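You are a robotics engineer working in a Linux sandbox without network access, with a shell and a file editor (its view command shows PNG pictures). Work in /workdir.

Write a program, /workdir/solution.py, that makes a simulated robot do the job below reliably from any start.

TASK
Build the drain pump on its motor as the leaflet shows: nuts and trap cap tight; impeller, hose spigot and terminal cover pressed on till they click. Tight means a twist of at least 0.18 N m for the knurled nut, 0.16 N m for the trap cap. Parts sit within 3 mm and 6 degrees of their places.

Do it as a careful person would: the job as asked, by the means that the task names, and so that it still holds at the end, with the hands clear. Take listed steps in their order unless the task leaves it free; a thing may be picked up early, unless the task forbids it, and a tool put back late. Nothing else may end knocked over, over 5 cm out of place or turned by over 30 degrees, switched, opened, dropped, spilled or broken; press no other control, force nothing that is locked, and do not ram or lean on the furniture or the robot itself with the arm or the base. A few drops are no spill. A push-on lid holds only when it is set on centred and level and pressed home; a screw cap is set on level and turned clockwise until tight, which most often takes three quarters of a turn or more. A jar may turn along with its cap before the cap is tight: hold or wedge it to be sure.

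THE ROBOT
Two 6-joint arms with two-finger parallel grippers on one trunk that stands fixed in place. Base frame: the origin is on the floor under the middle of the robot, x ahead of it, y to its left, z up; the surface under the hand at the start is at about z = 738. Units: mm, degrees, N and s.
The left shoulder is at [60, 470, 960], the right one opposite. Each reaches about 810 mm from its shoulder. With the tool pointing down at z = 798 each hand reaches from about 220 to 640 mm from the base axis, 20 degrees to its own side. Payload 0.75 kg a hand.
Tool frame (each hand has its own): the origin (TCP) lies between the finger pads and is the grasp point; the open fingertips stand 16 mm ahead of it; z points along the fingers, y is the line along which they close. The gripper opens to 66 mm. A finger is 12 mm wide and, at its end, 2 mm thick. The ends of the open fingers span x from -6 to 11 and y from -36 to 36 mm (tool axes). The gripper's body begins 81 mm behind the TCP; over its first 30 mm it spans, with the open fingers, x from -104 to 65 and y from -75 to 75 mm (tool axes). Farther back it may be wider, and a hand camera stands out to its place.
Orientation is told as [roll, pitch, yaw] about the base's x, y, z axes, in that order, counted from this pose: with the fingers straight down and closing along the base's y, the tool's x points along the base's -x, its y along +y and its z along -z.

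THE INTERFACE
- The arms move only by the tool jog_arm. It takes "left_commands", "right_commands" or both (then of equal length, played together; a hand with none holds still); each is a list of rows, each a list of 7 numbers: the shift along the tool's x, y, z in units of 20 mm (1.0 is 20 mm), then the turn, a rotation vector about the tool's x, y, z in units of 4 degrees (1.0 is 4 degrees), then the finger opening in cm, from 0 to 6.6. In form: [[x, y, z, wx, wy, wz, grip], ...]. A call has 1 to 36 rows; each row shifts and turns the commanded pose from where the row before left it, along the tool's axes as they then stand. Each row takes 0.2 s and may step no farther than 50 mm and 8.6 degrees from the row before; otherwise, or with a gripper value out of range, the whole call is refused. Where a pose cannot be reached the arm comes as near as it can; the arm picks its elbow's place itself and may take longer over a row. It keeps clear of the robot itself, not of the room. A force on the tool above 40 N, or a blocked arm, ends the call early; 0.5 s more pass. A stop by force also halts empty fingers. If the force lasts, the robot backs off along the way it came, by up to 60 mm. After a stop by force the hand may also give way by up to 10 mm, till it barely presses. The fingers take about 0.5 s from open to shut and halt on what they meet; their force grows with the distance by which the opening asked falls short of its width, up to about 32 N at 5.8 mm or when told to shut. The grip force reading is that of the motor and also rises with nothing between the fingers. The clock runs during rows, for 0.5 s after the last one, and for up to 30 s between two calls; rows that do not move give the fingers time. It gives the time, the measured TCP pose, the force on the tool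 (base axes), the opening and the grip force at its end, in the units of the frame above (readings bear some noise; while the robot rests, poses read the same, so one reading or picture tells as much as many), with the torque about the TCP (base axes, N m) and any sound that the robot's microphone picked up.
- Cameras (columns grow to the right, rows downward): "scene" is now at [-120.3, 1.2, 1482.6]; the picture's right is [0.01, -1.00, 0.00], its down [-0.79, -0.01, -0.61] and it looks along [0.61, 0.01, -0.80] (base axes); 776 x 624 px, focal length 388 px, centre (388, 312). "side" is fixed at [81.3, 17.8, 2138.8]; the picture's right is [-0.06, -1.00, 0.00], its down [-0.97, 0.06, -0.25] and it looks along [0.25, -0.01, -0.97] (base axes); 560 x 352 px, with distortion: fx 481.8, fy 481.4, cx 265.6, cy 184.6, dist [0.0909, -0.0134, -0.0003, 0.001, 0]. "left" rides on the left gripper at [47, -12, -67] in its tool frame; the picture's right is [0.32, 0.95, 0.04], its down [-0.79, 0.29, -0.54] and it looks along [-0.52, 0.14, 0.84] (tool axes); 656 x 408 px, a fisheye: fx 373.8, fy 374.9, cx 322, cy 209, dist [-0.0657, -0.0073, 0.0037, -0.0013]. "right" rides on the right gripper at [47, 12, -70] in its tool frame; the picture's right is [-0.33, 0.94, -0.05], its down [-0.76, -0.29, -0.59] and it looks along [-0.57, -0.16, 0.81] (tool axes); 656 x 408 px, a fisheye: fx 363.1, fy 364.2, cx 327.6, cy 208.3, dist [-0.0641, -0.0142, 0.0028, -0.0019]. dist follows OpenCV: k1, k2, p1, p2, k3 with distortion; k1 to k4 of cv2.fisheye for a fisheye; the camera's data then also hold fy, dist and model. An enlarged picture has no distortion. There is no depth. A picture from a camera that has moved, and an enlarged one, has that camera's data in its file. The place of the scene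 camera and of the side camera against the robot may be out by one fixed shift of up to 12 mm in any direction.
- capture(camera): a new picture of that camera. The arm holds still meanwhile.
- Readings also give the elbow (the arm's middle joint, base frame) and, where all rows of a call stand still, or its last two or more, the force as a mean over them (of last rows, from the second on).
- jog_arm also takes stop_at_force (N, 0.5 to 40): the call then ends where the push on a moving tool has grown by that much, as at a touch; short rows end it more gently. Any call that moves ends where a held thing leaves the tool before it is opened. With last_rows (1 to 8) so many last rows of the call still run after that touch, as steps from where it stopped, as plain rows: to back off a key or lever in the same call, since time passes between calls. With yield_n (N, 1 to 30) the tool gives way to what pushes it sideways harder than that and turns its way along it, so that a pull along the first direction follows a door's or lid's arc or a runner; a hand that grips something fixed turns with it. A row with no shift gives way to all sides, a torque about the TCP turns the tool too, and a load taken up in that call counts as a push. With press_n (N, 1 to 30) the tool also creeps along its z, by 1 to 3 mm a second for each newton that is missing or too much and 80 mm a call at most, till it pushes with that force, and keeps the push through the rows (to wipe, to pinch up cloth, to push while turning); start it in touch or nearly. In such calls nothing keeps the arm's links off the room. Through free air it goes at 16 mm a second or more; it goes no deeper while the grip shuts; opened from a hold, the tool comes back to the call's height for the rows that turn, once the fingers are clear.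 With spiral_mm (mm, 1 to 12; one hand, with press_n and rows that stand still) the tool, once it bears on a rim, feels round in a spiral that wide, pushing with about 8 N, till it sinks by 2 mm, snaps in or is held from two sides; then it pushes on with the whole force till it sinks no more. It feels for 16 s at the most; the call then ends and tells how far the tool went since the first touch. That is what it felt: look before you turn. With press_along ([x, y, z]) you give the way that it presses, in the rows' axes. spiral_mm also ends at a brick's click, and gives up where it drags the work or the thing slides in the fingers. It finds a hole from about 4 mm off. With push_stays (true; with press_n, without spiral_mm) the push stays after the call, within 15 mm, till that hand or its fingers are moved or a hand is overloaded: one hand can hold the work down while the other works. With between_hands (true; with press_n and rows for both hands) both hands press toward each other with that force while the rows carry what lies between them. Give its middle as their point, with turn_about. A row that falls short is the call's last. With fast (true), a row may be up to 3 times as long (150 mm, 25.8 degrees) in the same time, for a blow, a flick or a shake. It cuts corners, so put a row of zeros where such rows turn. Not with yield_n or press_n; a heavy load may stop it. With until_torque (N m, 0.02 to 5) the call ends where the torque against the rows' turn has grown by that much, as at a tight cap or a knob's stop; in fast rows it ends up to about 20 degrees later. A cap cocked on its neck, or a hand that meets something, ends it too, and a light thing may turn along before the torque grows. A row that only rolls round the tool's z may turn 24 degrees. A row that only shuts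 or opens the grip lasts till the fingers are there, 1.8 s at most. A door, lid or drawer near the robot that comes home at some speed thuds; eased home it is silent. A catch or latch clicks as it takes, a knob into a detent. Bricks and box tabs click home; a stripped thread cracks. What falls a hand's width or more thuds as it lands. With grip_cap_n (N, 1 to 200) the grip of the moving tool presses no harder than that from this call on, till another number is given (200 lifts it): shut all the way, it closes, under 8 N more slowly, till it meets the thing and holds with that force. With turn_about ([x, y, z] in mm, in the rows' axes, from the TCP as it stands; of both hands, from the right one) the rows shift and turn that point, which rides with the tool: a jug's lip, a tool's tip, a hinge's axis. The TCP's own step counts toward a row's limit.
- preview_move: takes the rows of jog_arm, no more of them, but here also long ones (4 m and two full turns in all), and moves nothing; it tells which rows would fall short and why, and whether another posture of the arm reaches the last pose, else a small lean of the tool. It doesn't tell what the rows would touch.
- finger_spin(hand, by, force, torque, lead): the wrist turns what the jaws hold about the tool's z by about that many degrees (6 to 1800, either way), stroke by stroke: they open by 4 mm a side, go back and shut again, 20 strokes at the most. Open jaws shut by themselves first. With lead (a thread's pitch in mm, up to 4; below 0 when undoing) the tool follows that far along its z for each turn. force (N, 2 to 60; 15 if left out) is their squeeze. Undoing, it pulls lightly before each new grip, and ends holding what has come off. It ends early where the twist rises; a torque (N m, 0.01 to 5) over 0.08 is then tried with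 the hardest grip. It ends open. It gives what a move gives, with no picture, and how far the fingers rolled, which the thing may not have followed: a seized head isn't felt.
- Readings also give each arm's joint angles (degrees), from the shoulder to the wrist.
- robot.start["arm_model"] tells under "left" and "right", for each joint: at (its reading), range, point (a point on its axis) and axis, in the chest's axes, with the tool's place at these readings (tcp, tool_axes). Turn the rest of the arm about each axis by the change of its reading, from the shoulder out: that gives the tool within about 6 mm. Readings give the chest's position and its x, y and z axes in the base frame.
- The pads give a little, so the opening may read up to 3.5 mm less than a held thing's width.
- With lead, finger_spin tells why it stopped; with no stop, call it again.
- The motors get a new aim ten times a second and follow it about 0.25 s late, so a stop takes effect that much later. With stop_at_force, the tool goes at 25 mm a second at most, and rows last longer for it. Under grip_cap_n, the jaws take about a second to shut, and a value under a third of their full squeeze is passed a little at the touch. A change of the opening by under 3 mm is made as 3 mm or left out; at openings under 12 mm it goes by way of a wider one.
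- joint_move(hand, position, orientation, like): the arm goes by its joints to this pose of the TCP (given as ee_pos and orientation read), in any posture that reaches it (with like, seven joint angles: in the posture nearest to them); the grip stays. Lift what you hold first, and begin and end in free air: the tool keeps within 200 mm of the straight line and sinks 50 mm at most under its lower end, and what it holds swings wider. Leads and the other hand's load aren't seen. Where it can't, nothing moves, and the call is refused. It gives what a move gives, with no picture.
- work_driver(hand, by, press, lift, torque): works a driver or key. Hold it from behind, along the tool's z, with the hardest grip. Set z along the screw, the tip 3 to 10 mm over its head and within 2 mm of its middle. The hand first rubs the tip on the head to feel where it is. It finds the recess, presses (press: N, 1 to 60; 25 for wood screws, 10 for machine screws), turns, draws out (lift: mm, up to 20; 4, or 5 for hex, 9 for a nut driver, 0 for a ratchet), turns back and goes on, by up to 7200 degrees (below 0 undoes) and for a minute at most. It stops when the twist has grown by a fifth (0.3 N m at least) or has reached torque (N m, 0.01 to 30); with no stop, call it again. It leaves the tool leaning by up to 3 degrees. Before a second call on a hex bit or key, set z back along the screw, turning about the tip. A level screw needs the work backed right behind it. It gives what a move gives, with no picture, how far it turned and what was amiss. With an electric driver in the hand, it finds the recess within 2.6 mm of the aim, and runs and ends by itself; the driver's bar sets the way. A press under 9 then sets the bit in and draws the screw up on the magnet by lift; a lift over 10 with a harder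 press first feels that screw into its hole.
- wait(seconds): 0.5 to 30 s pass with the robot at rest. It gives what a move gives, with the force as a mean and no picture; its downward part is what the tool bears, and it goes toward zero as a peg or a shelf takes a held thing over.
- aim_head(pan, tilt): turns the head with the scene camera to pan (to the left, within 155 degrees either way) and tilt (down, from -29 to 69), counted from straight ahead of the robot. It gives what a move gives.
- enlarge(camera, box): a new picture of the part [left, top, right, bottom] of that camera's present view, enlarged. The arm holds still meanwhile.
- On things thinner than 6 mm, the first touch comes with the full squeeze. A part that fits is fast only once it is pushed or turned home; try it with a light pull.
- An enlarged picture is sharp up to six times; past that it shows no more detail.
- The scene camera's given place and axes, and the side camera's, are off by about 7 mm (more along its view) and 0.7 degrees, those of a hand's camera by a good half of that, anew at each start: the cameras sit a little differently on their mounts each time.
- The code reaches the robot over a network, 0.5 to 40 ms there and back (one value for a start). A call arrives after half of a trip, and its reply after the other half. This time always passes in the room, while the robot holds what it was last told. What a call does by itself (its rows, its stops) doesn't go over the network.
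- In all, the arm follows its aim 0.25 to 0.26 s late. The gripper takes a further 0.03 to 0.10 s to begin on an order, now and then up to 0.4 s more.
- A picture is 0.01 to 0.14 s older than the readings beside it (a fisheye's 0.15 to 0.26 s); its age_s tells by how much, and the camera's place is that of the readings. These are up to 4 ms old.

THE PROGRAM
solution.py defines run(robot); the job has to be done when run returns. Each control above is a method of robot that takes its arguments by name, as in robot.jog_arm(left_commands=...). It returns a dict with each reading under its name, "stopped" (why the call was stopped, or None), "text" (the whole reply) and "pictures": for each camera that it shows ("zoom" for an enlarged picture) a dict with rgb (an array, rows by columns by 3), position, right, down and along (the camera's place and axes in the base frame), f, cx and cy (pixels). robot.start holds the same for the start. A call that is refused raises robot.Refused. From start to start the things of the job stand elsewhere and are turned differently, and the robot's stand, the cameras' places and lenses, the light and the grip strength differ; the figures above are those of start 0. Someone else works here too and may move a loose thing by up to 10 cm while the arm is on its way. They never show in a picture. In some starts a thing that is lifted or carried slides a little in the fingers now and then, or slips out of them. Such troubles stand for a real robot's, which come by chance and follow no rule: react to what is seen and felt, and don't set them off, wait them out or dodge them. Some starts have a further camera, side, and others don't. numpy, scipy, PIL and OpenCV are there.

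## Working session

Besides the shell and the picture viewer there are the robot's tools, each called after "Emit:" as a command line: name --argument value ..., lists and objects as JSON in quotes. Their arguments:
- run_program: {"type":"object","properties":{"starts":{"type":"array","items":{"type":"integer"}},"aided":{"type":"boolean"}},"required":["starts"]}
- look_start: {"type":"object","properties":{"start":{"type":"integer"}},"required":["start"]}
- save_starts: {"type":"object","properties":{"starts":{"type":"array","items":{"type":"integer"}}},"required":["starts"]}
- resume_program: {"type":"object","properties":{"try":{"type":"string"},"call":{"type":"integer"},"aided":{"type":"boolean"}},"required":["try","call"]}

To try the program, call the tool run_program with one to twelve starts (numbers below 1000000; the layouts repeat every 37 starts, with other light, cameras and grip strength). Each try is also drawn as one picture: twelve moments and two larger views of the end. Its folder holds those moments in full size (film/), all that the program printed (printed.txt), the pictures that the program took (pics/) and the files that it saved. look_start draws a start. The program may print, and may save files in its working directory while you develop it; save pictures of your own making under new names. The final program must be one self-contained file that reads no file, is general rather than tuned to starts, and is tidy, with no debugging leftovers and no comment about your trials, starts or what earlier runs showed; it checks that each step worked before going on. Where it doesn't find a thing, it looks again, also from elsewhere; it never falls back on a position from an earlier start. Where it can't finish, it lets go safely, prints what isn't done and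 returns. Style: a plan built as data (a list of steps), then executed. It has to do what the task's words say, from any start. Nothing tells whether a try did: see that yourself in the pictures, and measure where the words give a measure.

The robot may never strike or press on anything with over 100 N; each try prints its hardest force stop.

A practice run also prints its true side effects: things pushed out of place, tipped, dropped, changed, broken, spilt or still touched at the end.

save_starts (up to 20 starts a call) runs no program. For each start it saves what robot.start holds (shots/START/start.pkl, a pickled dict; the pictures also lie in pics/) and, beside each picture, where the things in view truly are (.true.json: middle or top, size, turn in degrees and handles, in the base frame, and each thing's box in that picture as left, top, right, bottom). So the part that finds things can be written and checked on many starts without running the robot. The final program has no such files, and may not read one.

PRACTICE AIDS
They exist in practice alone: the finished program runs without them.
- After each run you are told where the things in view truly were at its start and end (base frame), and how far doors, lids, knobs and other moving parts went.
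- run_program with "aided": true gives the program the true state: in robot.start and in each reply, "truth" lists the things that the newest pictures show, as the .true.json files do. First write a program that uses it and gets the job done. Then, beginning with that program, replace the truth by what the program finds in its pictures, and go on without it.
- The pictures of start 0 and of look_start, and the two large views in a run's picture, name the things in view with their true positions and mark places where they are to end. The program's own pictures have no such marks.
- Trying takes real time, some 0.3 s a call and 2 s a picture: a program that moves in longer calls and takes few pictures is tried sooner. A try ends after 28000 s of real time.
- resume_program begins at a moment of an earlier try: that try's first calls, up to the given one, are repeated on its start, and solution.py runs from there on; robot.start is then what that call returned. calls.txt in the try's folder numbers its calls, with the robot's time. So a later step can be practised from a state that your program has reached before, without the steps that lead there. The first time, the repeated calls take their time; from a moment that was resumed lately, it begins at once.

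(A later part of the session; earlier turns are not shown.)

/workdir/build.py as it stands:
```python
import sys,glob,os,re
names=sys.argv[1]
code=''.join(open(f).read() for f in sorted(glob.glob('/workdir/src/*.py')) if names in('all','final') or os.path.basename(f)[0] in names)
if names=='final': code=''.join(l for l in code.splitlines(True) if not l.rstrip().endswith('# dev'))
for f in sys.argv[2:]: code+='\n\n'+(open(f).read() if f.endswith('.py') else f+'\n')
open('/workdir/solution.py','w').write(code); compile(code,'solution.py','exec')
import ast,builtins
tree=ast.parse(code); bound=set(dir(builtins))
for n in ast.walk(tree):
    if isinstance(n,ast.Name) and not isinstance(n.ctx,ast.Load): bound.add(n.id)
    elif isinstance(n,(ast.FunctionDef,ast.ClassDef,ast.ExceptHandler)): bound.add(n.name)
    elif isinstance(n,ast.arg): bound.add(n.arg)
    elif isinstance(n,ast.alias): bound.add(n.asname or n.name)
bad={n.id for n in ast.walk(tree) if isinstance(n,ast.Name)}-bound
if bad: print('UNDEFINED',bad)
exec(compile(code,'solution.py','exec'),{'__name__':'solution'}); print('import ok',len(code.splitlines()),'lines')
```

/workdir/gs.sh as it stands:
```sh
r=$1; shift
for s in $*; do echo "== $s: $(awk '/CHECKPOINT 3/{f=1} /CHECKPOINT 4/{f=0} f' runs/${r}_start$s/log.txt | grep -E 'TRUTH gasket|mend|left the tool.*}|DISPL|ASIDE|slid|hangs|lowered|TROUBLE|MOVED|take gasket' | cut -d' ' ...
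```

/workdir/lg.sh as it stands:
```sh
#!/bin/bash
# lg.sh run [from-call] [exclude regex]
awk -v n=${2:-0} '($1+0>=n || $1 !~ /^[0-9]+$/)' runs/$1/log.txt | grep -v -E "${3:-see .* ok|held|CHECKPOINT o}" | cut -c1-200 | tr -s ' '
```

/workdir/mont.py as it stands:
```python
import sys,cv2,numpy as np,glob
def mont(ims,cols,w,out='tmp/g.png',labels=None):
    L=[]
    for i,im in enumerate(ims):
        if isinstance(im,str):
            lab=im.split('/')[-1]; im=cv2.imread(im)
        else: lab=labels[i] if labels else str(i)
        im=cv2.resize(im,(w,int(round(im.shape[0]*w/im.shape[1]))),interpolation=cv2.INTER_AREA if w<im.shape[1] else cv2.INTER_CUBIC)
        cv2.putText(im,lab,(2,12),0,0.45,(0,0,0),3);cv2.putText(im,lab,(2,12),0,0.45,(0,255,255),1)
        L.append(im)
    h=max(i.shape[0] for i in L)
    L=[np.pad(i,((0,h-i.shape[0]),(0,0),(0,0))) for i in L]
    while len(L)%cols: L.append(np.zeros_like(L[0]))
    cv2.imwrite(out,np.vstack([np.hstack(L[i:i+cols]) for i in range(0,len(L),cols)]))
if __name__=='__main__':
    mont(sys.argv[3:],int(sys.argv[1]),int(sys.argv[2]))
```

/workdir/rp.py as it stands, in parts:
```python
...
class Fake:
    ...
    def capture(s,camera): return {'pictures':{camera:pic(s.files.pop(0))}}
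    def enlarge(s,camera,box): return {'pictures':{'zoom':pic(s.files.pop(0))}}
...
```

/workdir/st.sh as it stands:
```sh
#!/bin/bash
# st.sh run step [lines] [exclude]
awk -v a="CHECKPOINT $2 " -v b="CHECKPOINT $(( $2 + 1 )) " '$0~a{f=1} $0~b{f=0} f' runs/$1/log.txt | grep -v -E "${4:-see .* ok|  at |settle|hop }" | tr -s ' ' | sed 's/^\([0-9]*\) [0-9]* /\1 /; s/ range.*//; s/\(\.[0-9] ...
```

```bash
cd /workdir && ./gs.sh 065 42 37 40 44 45 46 49 | sed 's/ slid [^;]*; slid [^;]*;//g'; ./st.sh 065_start45 4 36 'see .* ok|  at |found'
```

```text
== 42: Tleft 40 285;h[-1.4 3.9 5.1];Tright 0 90;h[-0.8 -2.5 3.8];h[-0.3 -2.6 4.8 ]; lowered [0.8 -0.5 4.6] 1.29; TRUTH [0.7 -0.7 0.1] ;Tright 0 90
DISPLACE [0.8 -4.9 0. ];mend [-1.4 -8.9 2.4 ] 90;Tright 0 90; slid [-0.3 -0.1 0.3]; TRUTH [-0.8 -4.8 2.1] ;mend [-0.9 -4.1 2.3] 90;Tright 0 90; slid [-1.0 0.2 0.2]; TRUTH [-0.2 -1.8 0.1] 
ASIDE;mend [-0.3 -1.0 0.2] 90;Tright 0 90; slid [-0.0 0.2 -0.4]; TRUTH [-0.4 0.1 0.1] ;Tright 0 90
DISPLACE [3.8 -4.5 0. ];mend [-4.2 -8.3 2.3] 90;Tright 0 90; slid [0.1 -0.9 0.8 ]; TRUTH [-0.5 -7.7 2.1] ;mend [-0.1 -7.1 2.5] 90;Tright 0 90; slid [-0.2 -0.1 0.1]; TRUTH [-0. -2.8 1.1] ;mend [-0.0 -2.5 1.2] 90;Tright 0 90; slid [-0.0 -0.6 1.3]; TRUTH [-0.3 -0.8 0.1] 
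ASIDE;mend [-0.3 -1.0 0.5] 90;Tright 0 90; slid [0.1 -0.2 0.2 ]; TRUTH [-0.3 -0.8 0.1] ;
== 37: Tleft 0 300;h[-0.0 0.9 3.6];Tright 0 60;h[-1.1 -3.3 3.2];h[-1.7 -3.4 3.9]; lowered [0.8 -0.4 5.2] 0.17; TRUTH [0.5 0.9 0.1] ;Tright 0 90
DISPLACE [-1.5 -5.6 0. ];mend [0.9 -5.1 2.7] 90;Tright 0 90; slid [1.0 -0.5 -0.2]; TRUTH [0.7 -0.1 0.1] 
ASIDE;mend [0.8 -0.4 0.4] 90;Tright 0 90;DROP;DROP;mend [0.5 -0.7 0.6] 90;Tright 0 90; slid [0.5 -1.5 -0.3]; TRUTH [0. -1.3 0.1] ;Tright 0 90
DISPLACE [5.4 2.5 0. ];mend [4.4 0.6 2.7] 90;Tright 0 90; slid [0.1 -0.4 1.6]; TRUTH [-2.1 -0.8 2. ] ;mend [-2.1 -0.3 1.7] 90;Tright 0 90; slid [0.3 -0.1 0.7]; TRUTH [0.7 -0.1 0.1] 
ASIDE;mend [-0.2 0.0 0.4] 90;Tright 0 90; slid [0.1 0.5 -0.2]; TRUTH [0.7 -0.1 0.1] ;
== 40: Tleft 0 15;h[-1.3 1.9 4.3];Tright 0 120;h[2.3 -2.1 7.9];TROUBLE the is not in the hand as it was; MOVED [281.0, 32.0, 737.0] ;Tright 0 165;h[-0.0 0.6 3.8];h[-0.3 0.4 4.6 ]; lowered [-0.0 -0.8 2.4] 0.16; TRUTH [0.9 -1.1 -0.4] ;Tright 0 90
DISPLACE [-0.6 -5.8 0. ];mend [0.9 -0.7 0.1] 90;Tright 0 90; slid [0.2 1.3 0.4]; TRUTH [1.8 -0. -0.4] 
ASIDE;mend [1.0 -0.0 0.1] 90;Tright 0 90; slid [-0.9 -1.5 -1.0]; TRUTH [0.8 -0.1 -0.4] ;Tright 0 90
DISPLACE [3.4 -1.2 0. ];mend [0.4 0.5 0.3] 90;Tright 0 90; slid [1.0 0.6 -0.7]; TRUTH [1.8 -1. -0.4] 
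ASIDE;mend [1.2 -0.7 0.2] 90;Tright 0 90; slid [0.1 0.6 0.3]; TRUTH [1.8 -0. -0.4] ;
== 44: Tleft 0 330;h[-1. 1.9 2.8];h[-2.0 2.2 3.6]; lowered [-1.0 0.7 4.7] -0.15; TRUTH [-3.1 -0.3 2.3] ;mend [-2.4 0.1 2.1] 90;Tleft 0 90; slid [-0.3 0.4 -0.2]; TRUTH [0.4 0.3 0.3] ;Tleft 0 90
DISPLACE [3.1 3.0 0. ];mend [6.9 1.1 3.0] 90;Tleft 0 90; slid [0.9 0.7 1.7]; TRUTH [-4. 0.4 2.3] ;mend [-3.5 -0.1 2.5] 90;Tleft 0 90; slid [-0.1 0.3 -0.3]; TRUTH [-0.5 -0.4 0.3] 
ASIDE;mend [-0.1 -0.2 0.5] 90;Tleft 0 90; slid [-0.3 0.9 -0.2]; TRUTH [-0.5 2.4 1.3] ;Tleft 0 90
DISPLACE [-5.7 3.8 0. ];mend [-3.0 5.0 2.5] 90;Tleft 0 90; slid [-0.0 0.7 0.0]; TRUTH [-0.5 1. 0.3] 
ASIDE;mend [-0.0 1.0 0.5] 90;Tleft 0 90; slid [-0.0 0.4 0.6]; TRUTH [0.2 0.3 0.3] ;
== 45: Tleft 0 30;h[2.5 5.1 7.7 ];TROUBLE the is not in the hand as it was;Tleft 0 60;h[-3.6 6.3 6.6];Tleft 15 315;h[0.6 0.7 2.9];Tright 0 90;h[-0.9 -1.2 3.9];h[-1.7 -1.4 4.8]; lowered [0.5 0.9 3.7] -0.08; TRUTH [0.8 -1.2 -0.3] ;Tright 0 90
DISPLACE [-4.7 -2.4 0. ];mend [-0.9 -0.7 0.4] 90;Tright 0 90; slid [0.7 -0.8 -0.7]; TRUTH [-0.2 -0.4 -0.3] 
ASIDE;mend [0.7 -0.5 0.2] 90;Tright 0 90; slid [0.3 0.2 0.1]; TRUTH [-0.2 1.1 -0.3] ;Tright 0 90
DISPLACE [0.6 -6.3 0. ];mend [3.1 -1.6 1.8] 90;Tright 0 90; slid [0.2 0.1 0.8 ]; TRUTH [-0.2 -1.9 -0.3] 
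ASIDE;mend [-0.4 -1.1 0.3] 90;Tright 0 90; slid [0.3 0.7 1.4]; TRUTH [1.3 1.1 -0.3] ;
== 46: Tleft 0 315;DROP;Tleft 0 15;h[-0.1 -0.9 -5.6];Tleft 0 75;h[-0.3 2.6 2.8];Tright 0 135;h[0.0 -1.6 2.5];h[-1.9 -2.0 2.0]; lowered [-0.2 -0.7 4.5] -0.46;DROP;DROP;DROP;DROP;Tright 0 180;h[-1.0 -1.0 2.5];h[-2.5 -1.8 2.5]; lowered [-0.8 -1. 5.8] 0.48; TRUTH [-0.8 -0.6 0.5] ;Tright 0 90
DISPLACE [3.1 -2.0 0. ];mend [6.1 -2.7 2.3 ] 90;Tright 0 90; slid [0.3 0.7 0.2]; TRUTH [0.5 -1.4 0.5] 
ASIDE;mend [0.0 -1.2 0.4] 90;Tright 0 90; slid [0.3 -0.1 0.1]; TRUTH [0. 0.7 0.5] ;Tright 0 90
DISPLACE [-0.8 5.6 0. ];mend [-7.9 4.3 3.1] 90;Tright 0 90;DROP;DROP;mend [0.2 0.4 1.5] 90;Tright 0 90; slid [-0.2 0.0 1.1]; TRUTH [-0.6 0.4 0.5] 
ASIDE;mend [-0.4 0.3 0.5] 90;Tright 0 90; slid [-1.1 1.2 1.0]; TRUTH [-0.4 -0.6 0.5] ;
== 49: Tleft 0 315;h[0.1 1.7 3.9];h[4.8 2.5 -0.7 ];TROUBLE the has slipped in the fingers;Tleft 0 255;DROP;Tleft 0 15;h[0.6 1.4 2.9];h[0.3 1.6 3.1]; lowered [0.8 0.4 5.4] 1.06; TRUTH [0.1 1.1 0.1] ;Tright 0 90
DISPLACE [-3.6 4.2 0. ];mend [0.2 0.4 0.3] 90;Tright 0 90; slid [0.2 -0.0 0.9]; TRUTH [-0.2 0.1 0.1] 
ASIDE;mend [0.0 -0.2 0.3] 90;Tright 0 90; slid [-0.0 -1.6 0.0]; TRUTH [-0.2 0.1 0.1] ;Tright 0 90
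DISPLACE [-4.4 3.5 0. ];mend [-2.4 0.3 2.0] 90;Tright 0 90; slid [-0.3 0.0 -0.1]; TRUTH [-0.6 -0.9 0.1] 
ASIDE;mend [-0.0 -1.1 0.3] 90;Tright 0 90; slid [0.2 -0.1 -0.3]; TRUTH [0.8 -0.3 0.1] ;
589 CHECKPOINT 4 call 589
589 hop housing [468.2 115.0 780.4] [294. 24. 743.6] [0. 0. 1.] (0, 30, Grip(height=75.3, width=48, ahead=3.0, dent=0, cant=0, asi
589 take housing left 0 30 (75.3, 48, 3.0, 0, 0, 0)
597 settle 2 [ 0.9 0.7 -0.0] [ 0.0 -0.0 -0.0 -0.0 0.0 0.0]
598 settle 0 [-0.8 -0.0 0.4] [ 0.0 -0.0 -0.0 -0.0 0.0 0.0]
599 width 44.1 44.8 31.1
603 taken 0 0.23
606 held [ 3.3 -0.1 80.4] [ 0.1 0.1 -57.3 ]
608 settle 2 [-0.3 -0.5 -0.8] [ 0.1 -0.3 -0.0 -0.2 0.0 0.3]
612 take housing right 0 45 (75.3, 48, 3.0, 0, 0, 0)
619 settle 1 [-0. -0.4 -1.5] [ 0.0 -0.0 -0.0 -0.0 0.0 -0.0]
620 settle 0 [0.2 0.0 0.7 ] [ 0.0 -0.0 -0.0 -0.0 0.0 -0.0]
621 width 42.5 44.8 30.7
625 held [ 3.1 0.4 80.2 ] [ 0.0 -0.5 -57.2]
631 settle 6 [ 0.0 0.7 -1.6] [ 0.1 -0.1 0.0 -0.1 -0.0 0.0]
633 see 87 housing NO 0.3 954 [ 3.8 4.5 0.7 1.3 -2.4 1. ]
633 held [-6.5 2.8 77.7] [ 8.7 -2.6 -56.5]
643 settle 8 [-2.1 4.2 4.3] [-0.7 0.7 0.6 -0.7 -0.2 0.4]
644 lowered [ 3.7 6.4 18.7] 20.11
645 lowered [ 3.6 6.6 19.0] 20.43
646 lowered [ 3.6 7. 18.9] 20.31
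650 see 88 housing NO 0.2 986 [ 2.1 0.3 -2.6 -2.6 1.8 -1.3]
650 held [-15.9 0.5 75.0] [ 16.5 -0.5 -54.8]
659 settle 8 [-1.0 1.4 2.7] [-0.7 0.7 0.6 -0.7 -0.3 0.1]
660 lowered [ 4.8 0.1 20.2] 21.66
661 lowered [ 4.4 0.2 20.5] 21.97
662 lowered [ 4.8 0.3 20.3] 21.83
666 see 89 housing NO 0.3 972 [ 5.4 4.6 1.1 1.9 -2.4 -0.9]
666 held [-24.9 -0.1 71.9] [ 24.1 0.0 -51.9]
666 see 89 motor NO 0.8 499 [-4.3 -3.7 -0.2 -0. -0. 1.9]
675 settle 8 [0.4 1.0 4.1 ] [-0.7 0.7 0.6 -0.5 -0.4 0.3]
676 lowered [ 5.8 2.4 20.3] 21.7
677 lowered [ 5.9 2.5 20.5 ] 21.9
678 lowered [ 6.0 2.6 20.4] 21.85
682 held [-26.7 0.1 68.1] [ 23.4 -0.6 -52.2]
691 settle 8 [ 0.2 -2.0 -1.6] [-0.3 0.3 0.1 -0.5 0.0 -0.0]
```

```bash
cd /workdir && ./lg.sh 065_start45 612 'zzz' | head -16 | cut -c1-130; ./lg.sh 065_start45 691 'see .* ok|settle|found' | head -24 | cut -c1-110; v=runs/065_start45/v; python mont.py 4 390 $v/085.jpg $v/086.jpg $v/087.jpg $v/089.jpg
```

```text
612 896 take housing right 0 45 (75.3, 48, 3.0, 0, 0, 0)
618 909 see 85 housing ok 0.64 1134 [-0.4 -0.7 0.4 -0. 0.2 0. ] range -0.28 Bench 216
619 911 settle 1 [-0. -0.44 -1.52] [ 0.01 -0.04 -0.03 -0.01 0.04 -0.01]
620 913 at [-0.28 0.02 -0.7 ]
620 913 settle 0 [0.27 0.09 0.7 ] [ 0.01 -0.04 -0.03 -0.01 0.04 -0.01]
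621 914 width 42.5 44.86 30.7
625 921 see 86 housing ok 0.59 983 [-0.1 0.7 0.4 0.5 0.3 0.2] range -0.21 Arm 178
625 921 held [ 3.12 0.47 80.2 ] [ 0.02 -0.52 -57.29]
625 921 see 86 motor ok 0.8 532 [ 0.4 -0.1 -0.3 0.1 -0. -0. ] range 0.15 Bench 281
631 932 settle 6 [ 0.06 0.78 -1.65] [ 0.12 -0.17 0.09 -0.11 -0.05 0.08]
633 933 see 87 housing NO 0.32 954 [ 3.8 4.5 0.7 1.3 -2.4 1. ] range 0.56 Arm 178
633 933 see 87 housing ok 0.61 977 [ 5.4 9.2 2.6 7.7 -4.8 1.5] range -0.28 Arm 178
633 933 held [-6.5 2.89 77.74] [ 8.76 -2.63 -56.56]
633 933 see 87 motor ok 0.8 621 [-0.1 0.3 -0.2 0.1 -0. 0.1] range 0.07 Bench 270
643 951 settle 8 [-2.18 4.2 4.39] [-0.7 0.7 0.69 -0.7 -0.22 0.45]
644 955 lowered [ 3.78 6.47 18.75] 20.11
692 1032 lowered [ 2.55 -1.98 23.78] 25.42
693 1032 lowered [ 2.47 -1.89 24.08] 25.74
694 1034 lowered [ 2.56 -1.82 24.07] 25.73
698 1036 see 91 housing NO 0.31 1021 [ 2.3 2.7 2.3 2.3 -2.2 -0.2] range -1.47 Arm 179
698 1036 held [-36.98 0.25 65.23] [ 34.14 -0.28 -46.01]
698 1036 see 91 motor NO 0.54 400 [-6.8 -7.2 -1.6 -0.9 -0.5 3.5] range 0.56 Bench 262
708 1057 ! jog_arm {'stopped': 'stopped in row 16 (right hand): the force on the tool passed its limit at 40 N
708 1057 TROUBLE the right arm was stopped in row 16 (right hand): the force on the tool passed its limit at 4
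709 1057 MOVED magnet rotor [405.0, -141.0, 807.0] tilt 81 by 23.38
709 1057 MOVED shaft seal [400.0, -129.0, 812.0] tilt None by 30.4
709 1057 MOVED gasket ring [415.0, -158.0, 808.0] tilt None by 11.12
709 1057 MOVED impeller [393.0, -113.0, 812.0] tilt 81 by 45.64
709 1057 MOVED trap cap [485.0, -265.0, 760.0] tilt 0 by 15.72
710 1058 ! jog_arm {'stops so far': '1, the hardest at 40 N'}
711 1060 ! jog_arm {'stops so far': '1, the hardest at 40 N'}
712 1066 ! jog_arm {'stops so far': '1, the hardest at 40 N'}
713 1067 ! joint_move {'stops so far': '1, the hardest at 40 N'}
714 1073 ! jog_arm {'stops so far': '1, the hardest at 40 N'}
715 1074 ! jog_arm {'stops so far': '1, the hardest at 40 N'}
716 1076 ! jog_arm {'stops so far': '1, the hardest at 40 N'}
717 1077 ! jog_arm {'stops so far': '1, the hardest at 40 N'}
718 1079 ! jog_arm {'stops so far': '1, the hardest at 40 N'}
719 1084 ! jog_arm {'stops so far': '1, the hardest at 40 N'}
720 1085 ! aim_head {'stops so far': '1, the hardest at 40 N'}
```

View /workdir/tmp/g.png

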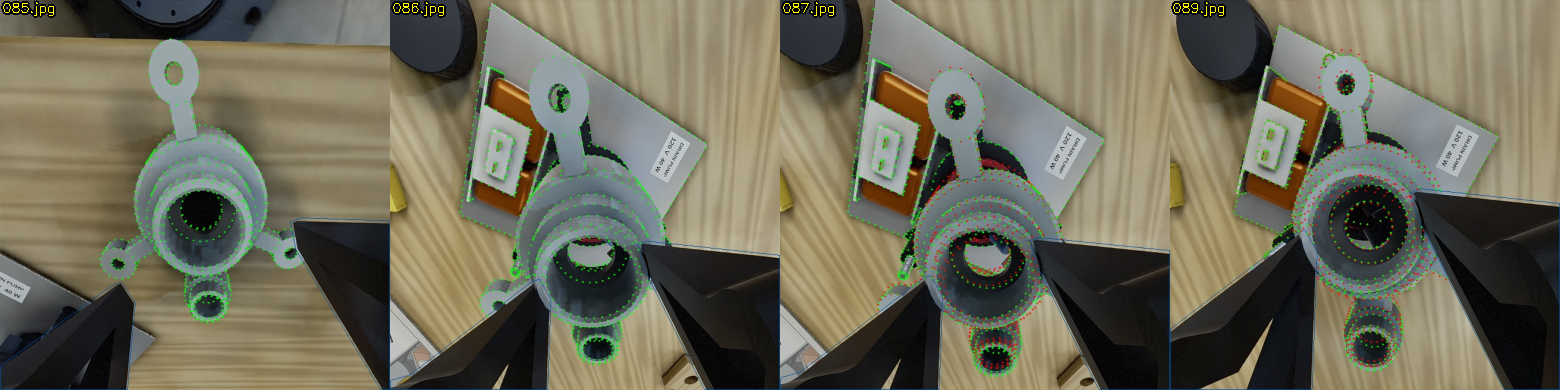

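```bash
cd /workdir && cat > exp15.py <<'EOF'
def run(robot):
    T=robot.capture(camera='scene')
    s=robot.start
    print(s['right_ee_pos'],s['right_orientation'],s['right_wrist_force'],s['right_width'],s['right_joint angles'])
    p=T['pictures']['scene']
    for t in T['truth']:
        if t['name'] in('pump housing','impeller','magnet rotor','pump motor'): print(t['name'],t['centre'],t.get('tilt'),t.get('yaw'),t['foot_top_z'])
    d=np.array([420,-140,850])-p['position']; u=p['cx']+p['f']*(d@p['right'])/(d@p['along']); v=p['cy']+p['f']*(d@p['down'])/(d@p['along'])
    cv2.imwrite('look.png',robot.enlarge(camera='scene',box=[int(u-65),int(v-65),int(u+65),int(v+65)])['pictures']['zoom']['rgb'][:,:,::-1])
EOF
python build.py a exp15.py; grep -E "TRUTH (magnet|impeller)" runs/065_start45/log.txt | cut -c1-120; grep -h -A8 "take housing" runs/0{56,60,64,65}_*/log.txt | grep width | awk '{printf "%.1f ", $5-$4}'
```

```text
import ok 105 lines
171 270   TRUTH magnet rotor [ 0.  -0.4 -1. ] tilt 0 yaw -76.0 motor [421.0, -139.0] 45.0
297 448   TRUTH impeller [ 0.8  0.4 -0.7] tilt 0 yaw 90.0 motor [421.0, -139.0] 45.0
0.5 0.7 2.3 0.8 2.3 0.8 2.4 1.0 2.1 2.2 2.3 0.9 0.8 -4.7 0.9 2.6 0.9 2.2 0.8 0.8 2.4 2.1 2.2 2.4 0.9 1.0 2.3 2.3 2.0 0.7 2.1 2.4 1.0 2.3 2.2 0.6 0.9 0.8 2.4 1.0 2.1 
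```

Emit:
resume_program --try "065_start45" --call 643 --aided true

```text
start 45: the program ran to its end; ended at 951 s after 2 calls; force stops 0; side effects: dp housing is still touched; picture: runs/066_start45/film.png
truly, at the start (base frame, mm): pump motor middle [454.0, -77.0, 800.0], turned 14.0 degrees; magnet rotor middle [326.0, 17.0, 777.0], turned -54.0 degrees; shaft seal middle [312.0, -24.0, 754.0]; gasket ring middle [610.0, 303.0, 751.0]; pump housing middle [476.0, 108.0, 782.0], turned -115.0 degrees; check valve middle [232.0, -267.0, 759.0], turned -57.0 degrees; coin strainer middle [618.0, -354.0, 766.0], turned 12.0 degrees; impeller middle [324.0, 423.0, 757.0], turned 105.0 degrees; knurled nut middle [344.0, -293.0, 754.0], turned -7.0 degrees; knurled nut middle [475.0, -410.0, 754.0], turned -30.0 degrees; knurled nut middle [392.0, -518.0, 754.0], turned 166.0 degrees; hose spigot middle [302.0, -383.0, 762.0], turned -90.0 degrees; trap cap middle [471.0, -254.0, 760.0], turned -1.0 degrees; terminal cover middle [575.0, -193.0, 756.0], turned 65.0 degrees; rotor block middle [368.0, 159.0, 756.0], turned -136.0 degrees
truly, at the end (base frame, mm): pump motor middle [422.0, -138.0, 800.0], turned 44.0 degrees; magnet rotor middle [411.0, -116.0, 812.0], turned -43.0 degrees; shaft seal middle [407.0, -104.0, 814.0]; gasket ring middle [416.0, -133.0, 803.0]; pump housing middle [408.0, -110.0, 866.0], turned 43.0 degrees; check valve middle [232.0, -267.0, 759.0], turned -57.0 degrees; coin strainer middle [618.0, -354.0, 766.0], turned 12.0 degrees; impeller middle [402.0, -89.0, 824.0], turned 111.0 degrees; knurled nut middle [344.0, -293.0, 754.0], turned -7.0 degrees; knurled nut middle [475.0, -410.0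, 754.0], turned -30.0 degrees; knurled nut middle [392.0, -518.0, 754.0], turned 166.0 degrees; hose spigot middle [302.0, -383.0, 762.0], turned -90.0 degrees; trap cap middle [471.0, -254.0, 760.0], turned -1.0 degrees; terminal cover middle [575.0, -193.0, 756.0], turned 65.0 degrees; rotor block middle [368.0, 159.0, 756.0], turned -136.0 degrees; leaflet middle [760.0, -98.0, 879.0], turned -97.0 degrees
[410.3, -117.9, 907.0] [-4.1, 6.7, 81.6] [2.7, 9.6, 20.0] 42.9 [48.0, 33.8, 0.0, 70.0, -7.3, 79.7, -32.3]
pump motor [422.0, -138.0, 800.0] 0 44.0 [747.0, 854.0]
magnet rotor [411.0, -116.0, 812.0] 67 -44.0 [790.0, 834.0]
pump housing [408.0, -110.0, 866.0] 8 43.0 [820.0, 912.0]
impeller [402.0, -89.0, 824.0] 67 111.0 [801.0, 847.0]
```

```bash
cd /workdir && v=runs/065_start45/v; python mont.py 4 390 $v/057.jpg $v/078.jpg $v/082.jpg runs/066_start45/look.png; grep -E "see (5[0-9]|6[0-9]) " runs/065_start45/log.txt | grep -v motor | cut -c1-40 | tr -s ' ' | tr '\n' ';'
```

```text
349 523 see 50 gasket ring ok 0.73 450;358 535 see 51 gasket ring ok 0.71 289;366 549 see 52 gasket ring ok 0.71 539;376 561 see 53 gasket ring ok 0.67 350;383 570 see 54 gasket ring ok 0.59 388;395 592 see 55 gasket ring ok 0.77 483;404 603 see 56 gasket ring ok 0.69 331;408 609 see 57 gasket ring ok 0.6 411 ;411 612 see 58 gasket ring ok 0.6 411 ;421 626 see 59 gasket ring ok 0.62 545;425 630 see 60 gasket ring ok 0.64 553;429 636 see 61 gasket ring ok 0.67 471;445 661 see 62 gasket ring ok 0.52 557;449 667 see 63 gasket ring ok 0.61 545;453 672 see 64 gasket ring ok 0.68 461;467 687 see 65 gasket ring ok 0.65 593;471 692 see 66 gasket ring ok 0.61 564;481 711 see 67 gasket ring ok 0.51 581;485 718 see 68 gasket ring ok 0.62 568;489 723 see 69 gasket ring ok 0.66 469;
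```

View /workdir/tmp/g.png

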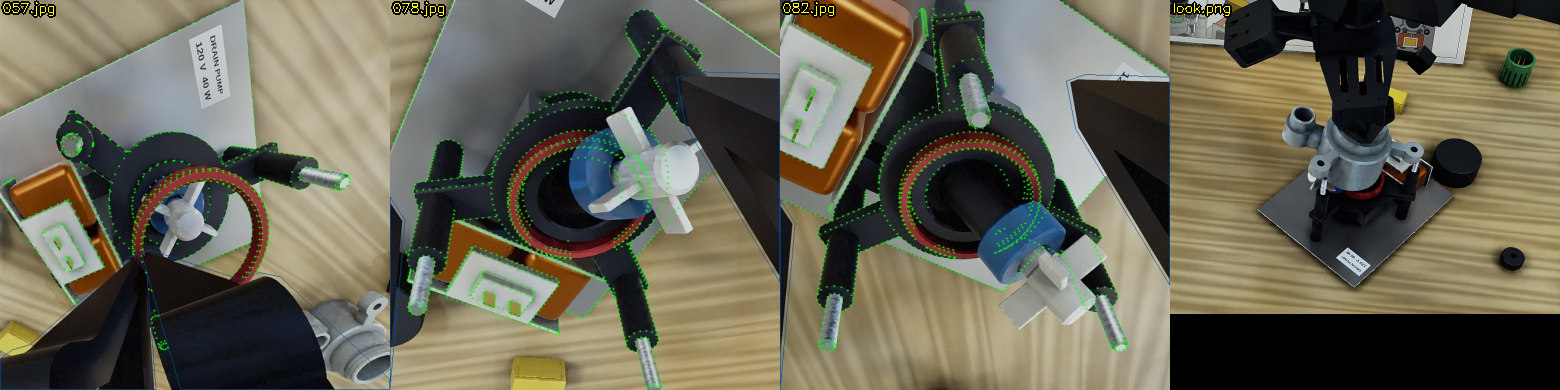

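```bash
cd /workdir && ./lg.sh 065_start45 505 'motor ok|settle|  at ' | head -30 | cut -c1-90;  v=runs/065_start45/v; python mont.py 4 330 $v/073.jpg $v/074.jpg $v/076.jpg $v/077.jpg
```

```text
507 742 see 71 gasket ring ok 0.58 563 [-0.6 -0.4 1. -0.5 0.2 0. ] range -0.57 Thing 213
507 742 seated True [-0.18 1. 0.41] 1.32
507 742 TRUTH gasket ring [-0.2 1.1 -0.3] tilt None yaw None motor [422.0, -138.0] 44.0
507 742 CHECKPOINT x2 call 507
507 742 take gasket ring right 0 90 (7.3, 58, 3.0, 0, 0, 0)
511 747 see 72 gasket ring ok 0.62 495 [ 0.1 -0.4 0.8 -0.6 0.4 0.1] range -0.58 Thing 151
515 752 down [0.15 0.09 0.24]
516 753 DISPLACE [ 0.62 -6.31 0. ]
527 772 see 73 gasket ring NO 0.49 620 [ 2.9 -1.2 3.4 1.2 3.5 0. ] range -0.53 Thing 211
527 772 see 73 gasket ring ok 0.48 622 [ 2.6 -0.8 4. 1.3 3.8 0. ] range -0.87 Thing 211
527 772 seated True [ 2.89 -1.3 2.45] 3.9
531 780 see 74 gasket ring ok 0.65 597 [-1.9 -2.1 3. -2.1 1.5 -0. ] range -1.9 Thing 211
531 780 seated True [ 3.15 -1.64 1.84] 4.46
531 780 mend gasket ring [ 3.15 -1.64 1.84] 90
531 780 take gasket ring right 0 90 (7.3, 58, 3.0, 0, 0, 0)
535 786 see 75 gasket ring ok 0.61 493 [-0.6 -1.5 3.4 -3.3 2.8 0.6] range -2.5 Thing 149
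539 791 down [0.24 0.97 0.48]
541 793 slid [ 1.4 -0.65 0.81]
542 794 slid [ 0.37 -0.32 1.2 ]
543 795 slid [0.21 0.13 0.8 ]
549 801 see 76 gasket ring ok 0.66 580 [-0.4 -1.3 0.5 1.3 0.2 -0. ] range -0.67 Thing 152
549 801 seated True [-0.31 -0.94 -0.12] 0.99
553 806 see 77 gasket ring ok 0.64 551 [-0.4 -0.5 1. -0.3 0.8 -0. ] range -0.56 Thing 213
553 806 seated True [-0.33 -1.04 0.07] 1.0
553 806 TRUTH gasket ring [-0.2 -1.9 -0.3] tilt None yaw None motor [422.0, -138.0] 44.0
553 806 CHECKPOINT x3 call 553
553 806 ASIDE
563 825 see 78 gasket ring ok 0.52 561 [-0.6 0.3 1.3 -1.5 0.8 0. ] range -0.68 Thing 212
563 825 seated True [-0.44 -1.18 0.38] 0.84
567 832 see 79 gasket ring ok 0.64 550 [-0.3 -0.2 0.5 0.3 0.2 -0. ] range -0.3 Thing 213
```

View /workdir/tmp/g.png

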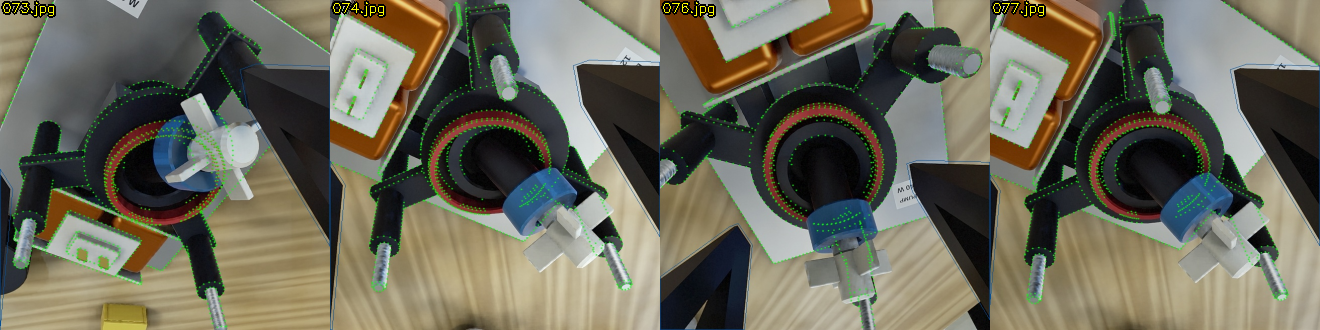

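```bash
cd /workdir && awk '/CHECKPOINT 3/{f=1} f' runs/065_start46/log.txt | grep -m1 -A22 lowered | grep -v -E "see [0-9]+ (motor|magnet|shaft|housing|knurled|check|coin|trap|hose|terminal|rotor|impeller)|!" | cut -c1-110 | tr -s ' '; awk '/CHECKPOINT 3/{f=1} f' runs/065_start46/log.txt | grep -E "found gasket|TROUBLE|take gask" | head -9| cut -c1-90; v=runs/065_start45/v; python mont.py 3 300 $v/070.jpg $v/072.jpg
```

```text
346 529 lowered [-0.22 -0.73 4.56] -0.46
347 531 TROUBLE the right arm was stopped in row 2 (right hand): the held thing left the tool; the commanded p
351 537 TROUBLE the right arm was stopped in row 8 (right hand): the held thing left the tool; the commanded p
372 566 see 49 gasket ring ok 0.84 217 [-1. 1.5 -0.3 0.3 1. -0. ] range 0.12 Bench 888
246 375 take gasket ring left 0 315 (7, 4, 3, 1.8, 0, 27)
264 402 take gasket ring left 0 15 (7, 4, 3, 1.8, 0, 27)
290 439 take gasket ring left 0 75 (7, 4, 3, 1.8, 0, 27)
318 484 take gasket ring right 0 135 (7, 4, 3, 1.8, 0, 27)
347 531 TROUBLE the right arm was stopped in row 2 (right hand): the held thing left the t
351 537 TROUBLE the right arm was stopped in row 8 (right hand): the held thing left the t
377 572 take gasket ring right 0 180 (7, 4, 3, 1.8, 0, 27)
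412 622 take gasket ring right 0 90 (7.3, 58, 3.0, 0, 0, 0)
437 658 take gasket ring right 0 90 (7.3, 58, 3.0, 0, 0, 0)
```

View /workdir/tmp/g.png

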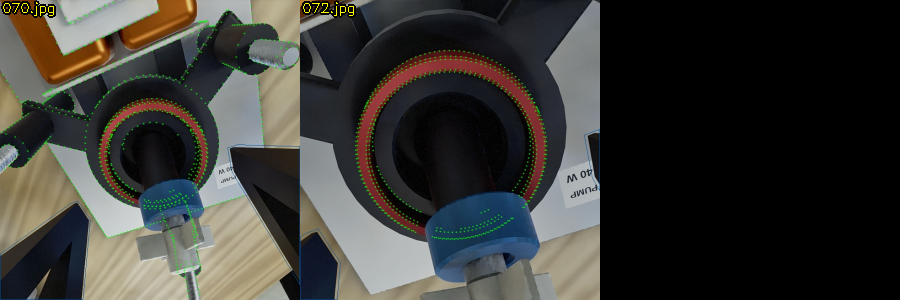

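```bash
cd /workdir && v=runs/065_start45/v; python mont.py 6 260 $v/058.jpg $v/059.jpg $v/061.jpg $v/062.jpg $v/065.jpg $v/067.jpg; ./lg.sh 065_start45 408 'motor ok|  at ' | head -12 | cut -c1-100
```

```text
408 609 see 57 gasket ring ok 0.6 411 [ 1.2 -0. -2.4 -0.5 -1.2 0. ] range 2.29 Arm 119
408 609 held [ 2.41 23.19 22.15] [ 7.21 5.51 -56.57]
408 609 hangs [-1.73 -1.41 4.83]
409 611 settle 1 [ 0.2 -0.11 -0.6 ] [ 0.04 -0. -0.04 -0.05 0.09 0.09]
411 612 see 58 gasket ring ok 0.6 411 [ 0.6 0. -1.3 -0.1 -0.2 0. ] range 1.25 Arm 120
411 612 held [ 2.1 23.15 22.49] [ 7.38 5.53 -56.55]
413 616 settle 1 [ 0.25 -0.17 -0.61] [ 0.06 -0.05 -0.01 -0.06 0.06 0.04]
414 618 lowered [0.51 0.94 3.79] -0.08
421 626 see 59 gasket ring ok 0.62 545 [ 0.6 -1.1 0.7 -0.8 -1. -0. ] range -0.4 Thing 159
421 626 seated True [ 0.67 -0.93 0.33] 0.91
425 630 see 60 gasket ring ok 0.64 553 [-0.4 -0.3 0.7 -0.4 0. -0. ] range -0.39 Thing 213
425 630 seated True [ 0.61 -0.93 0.39] 1.01
```

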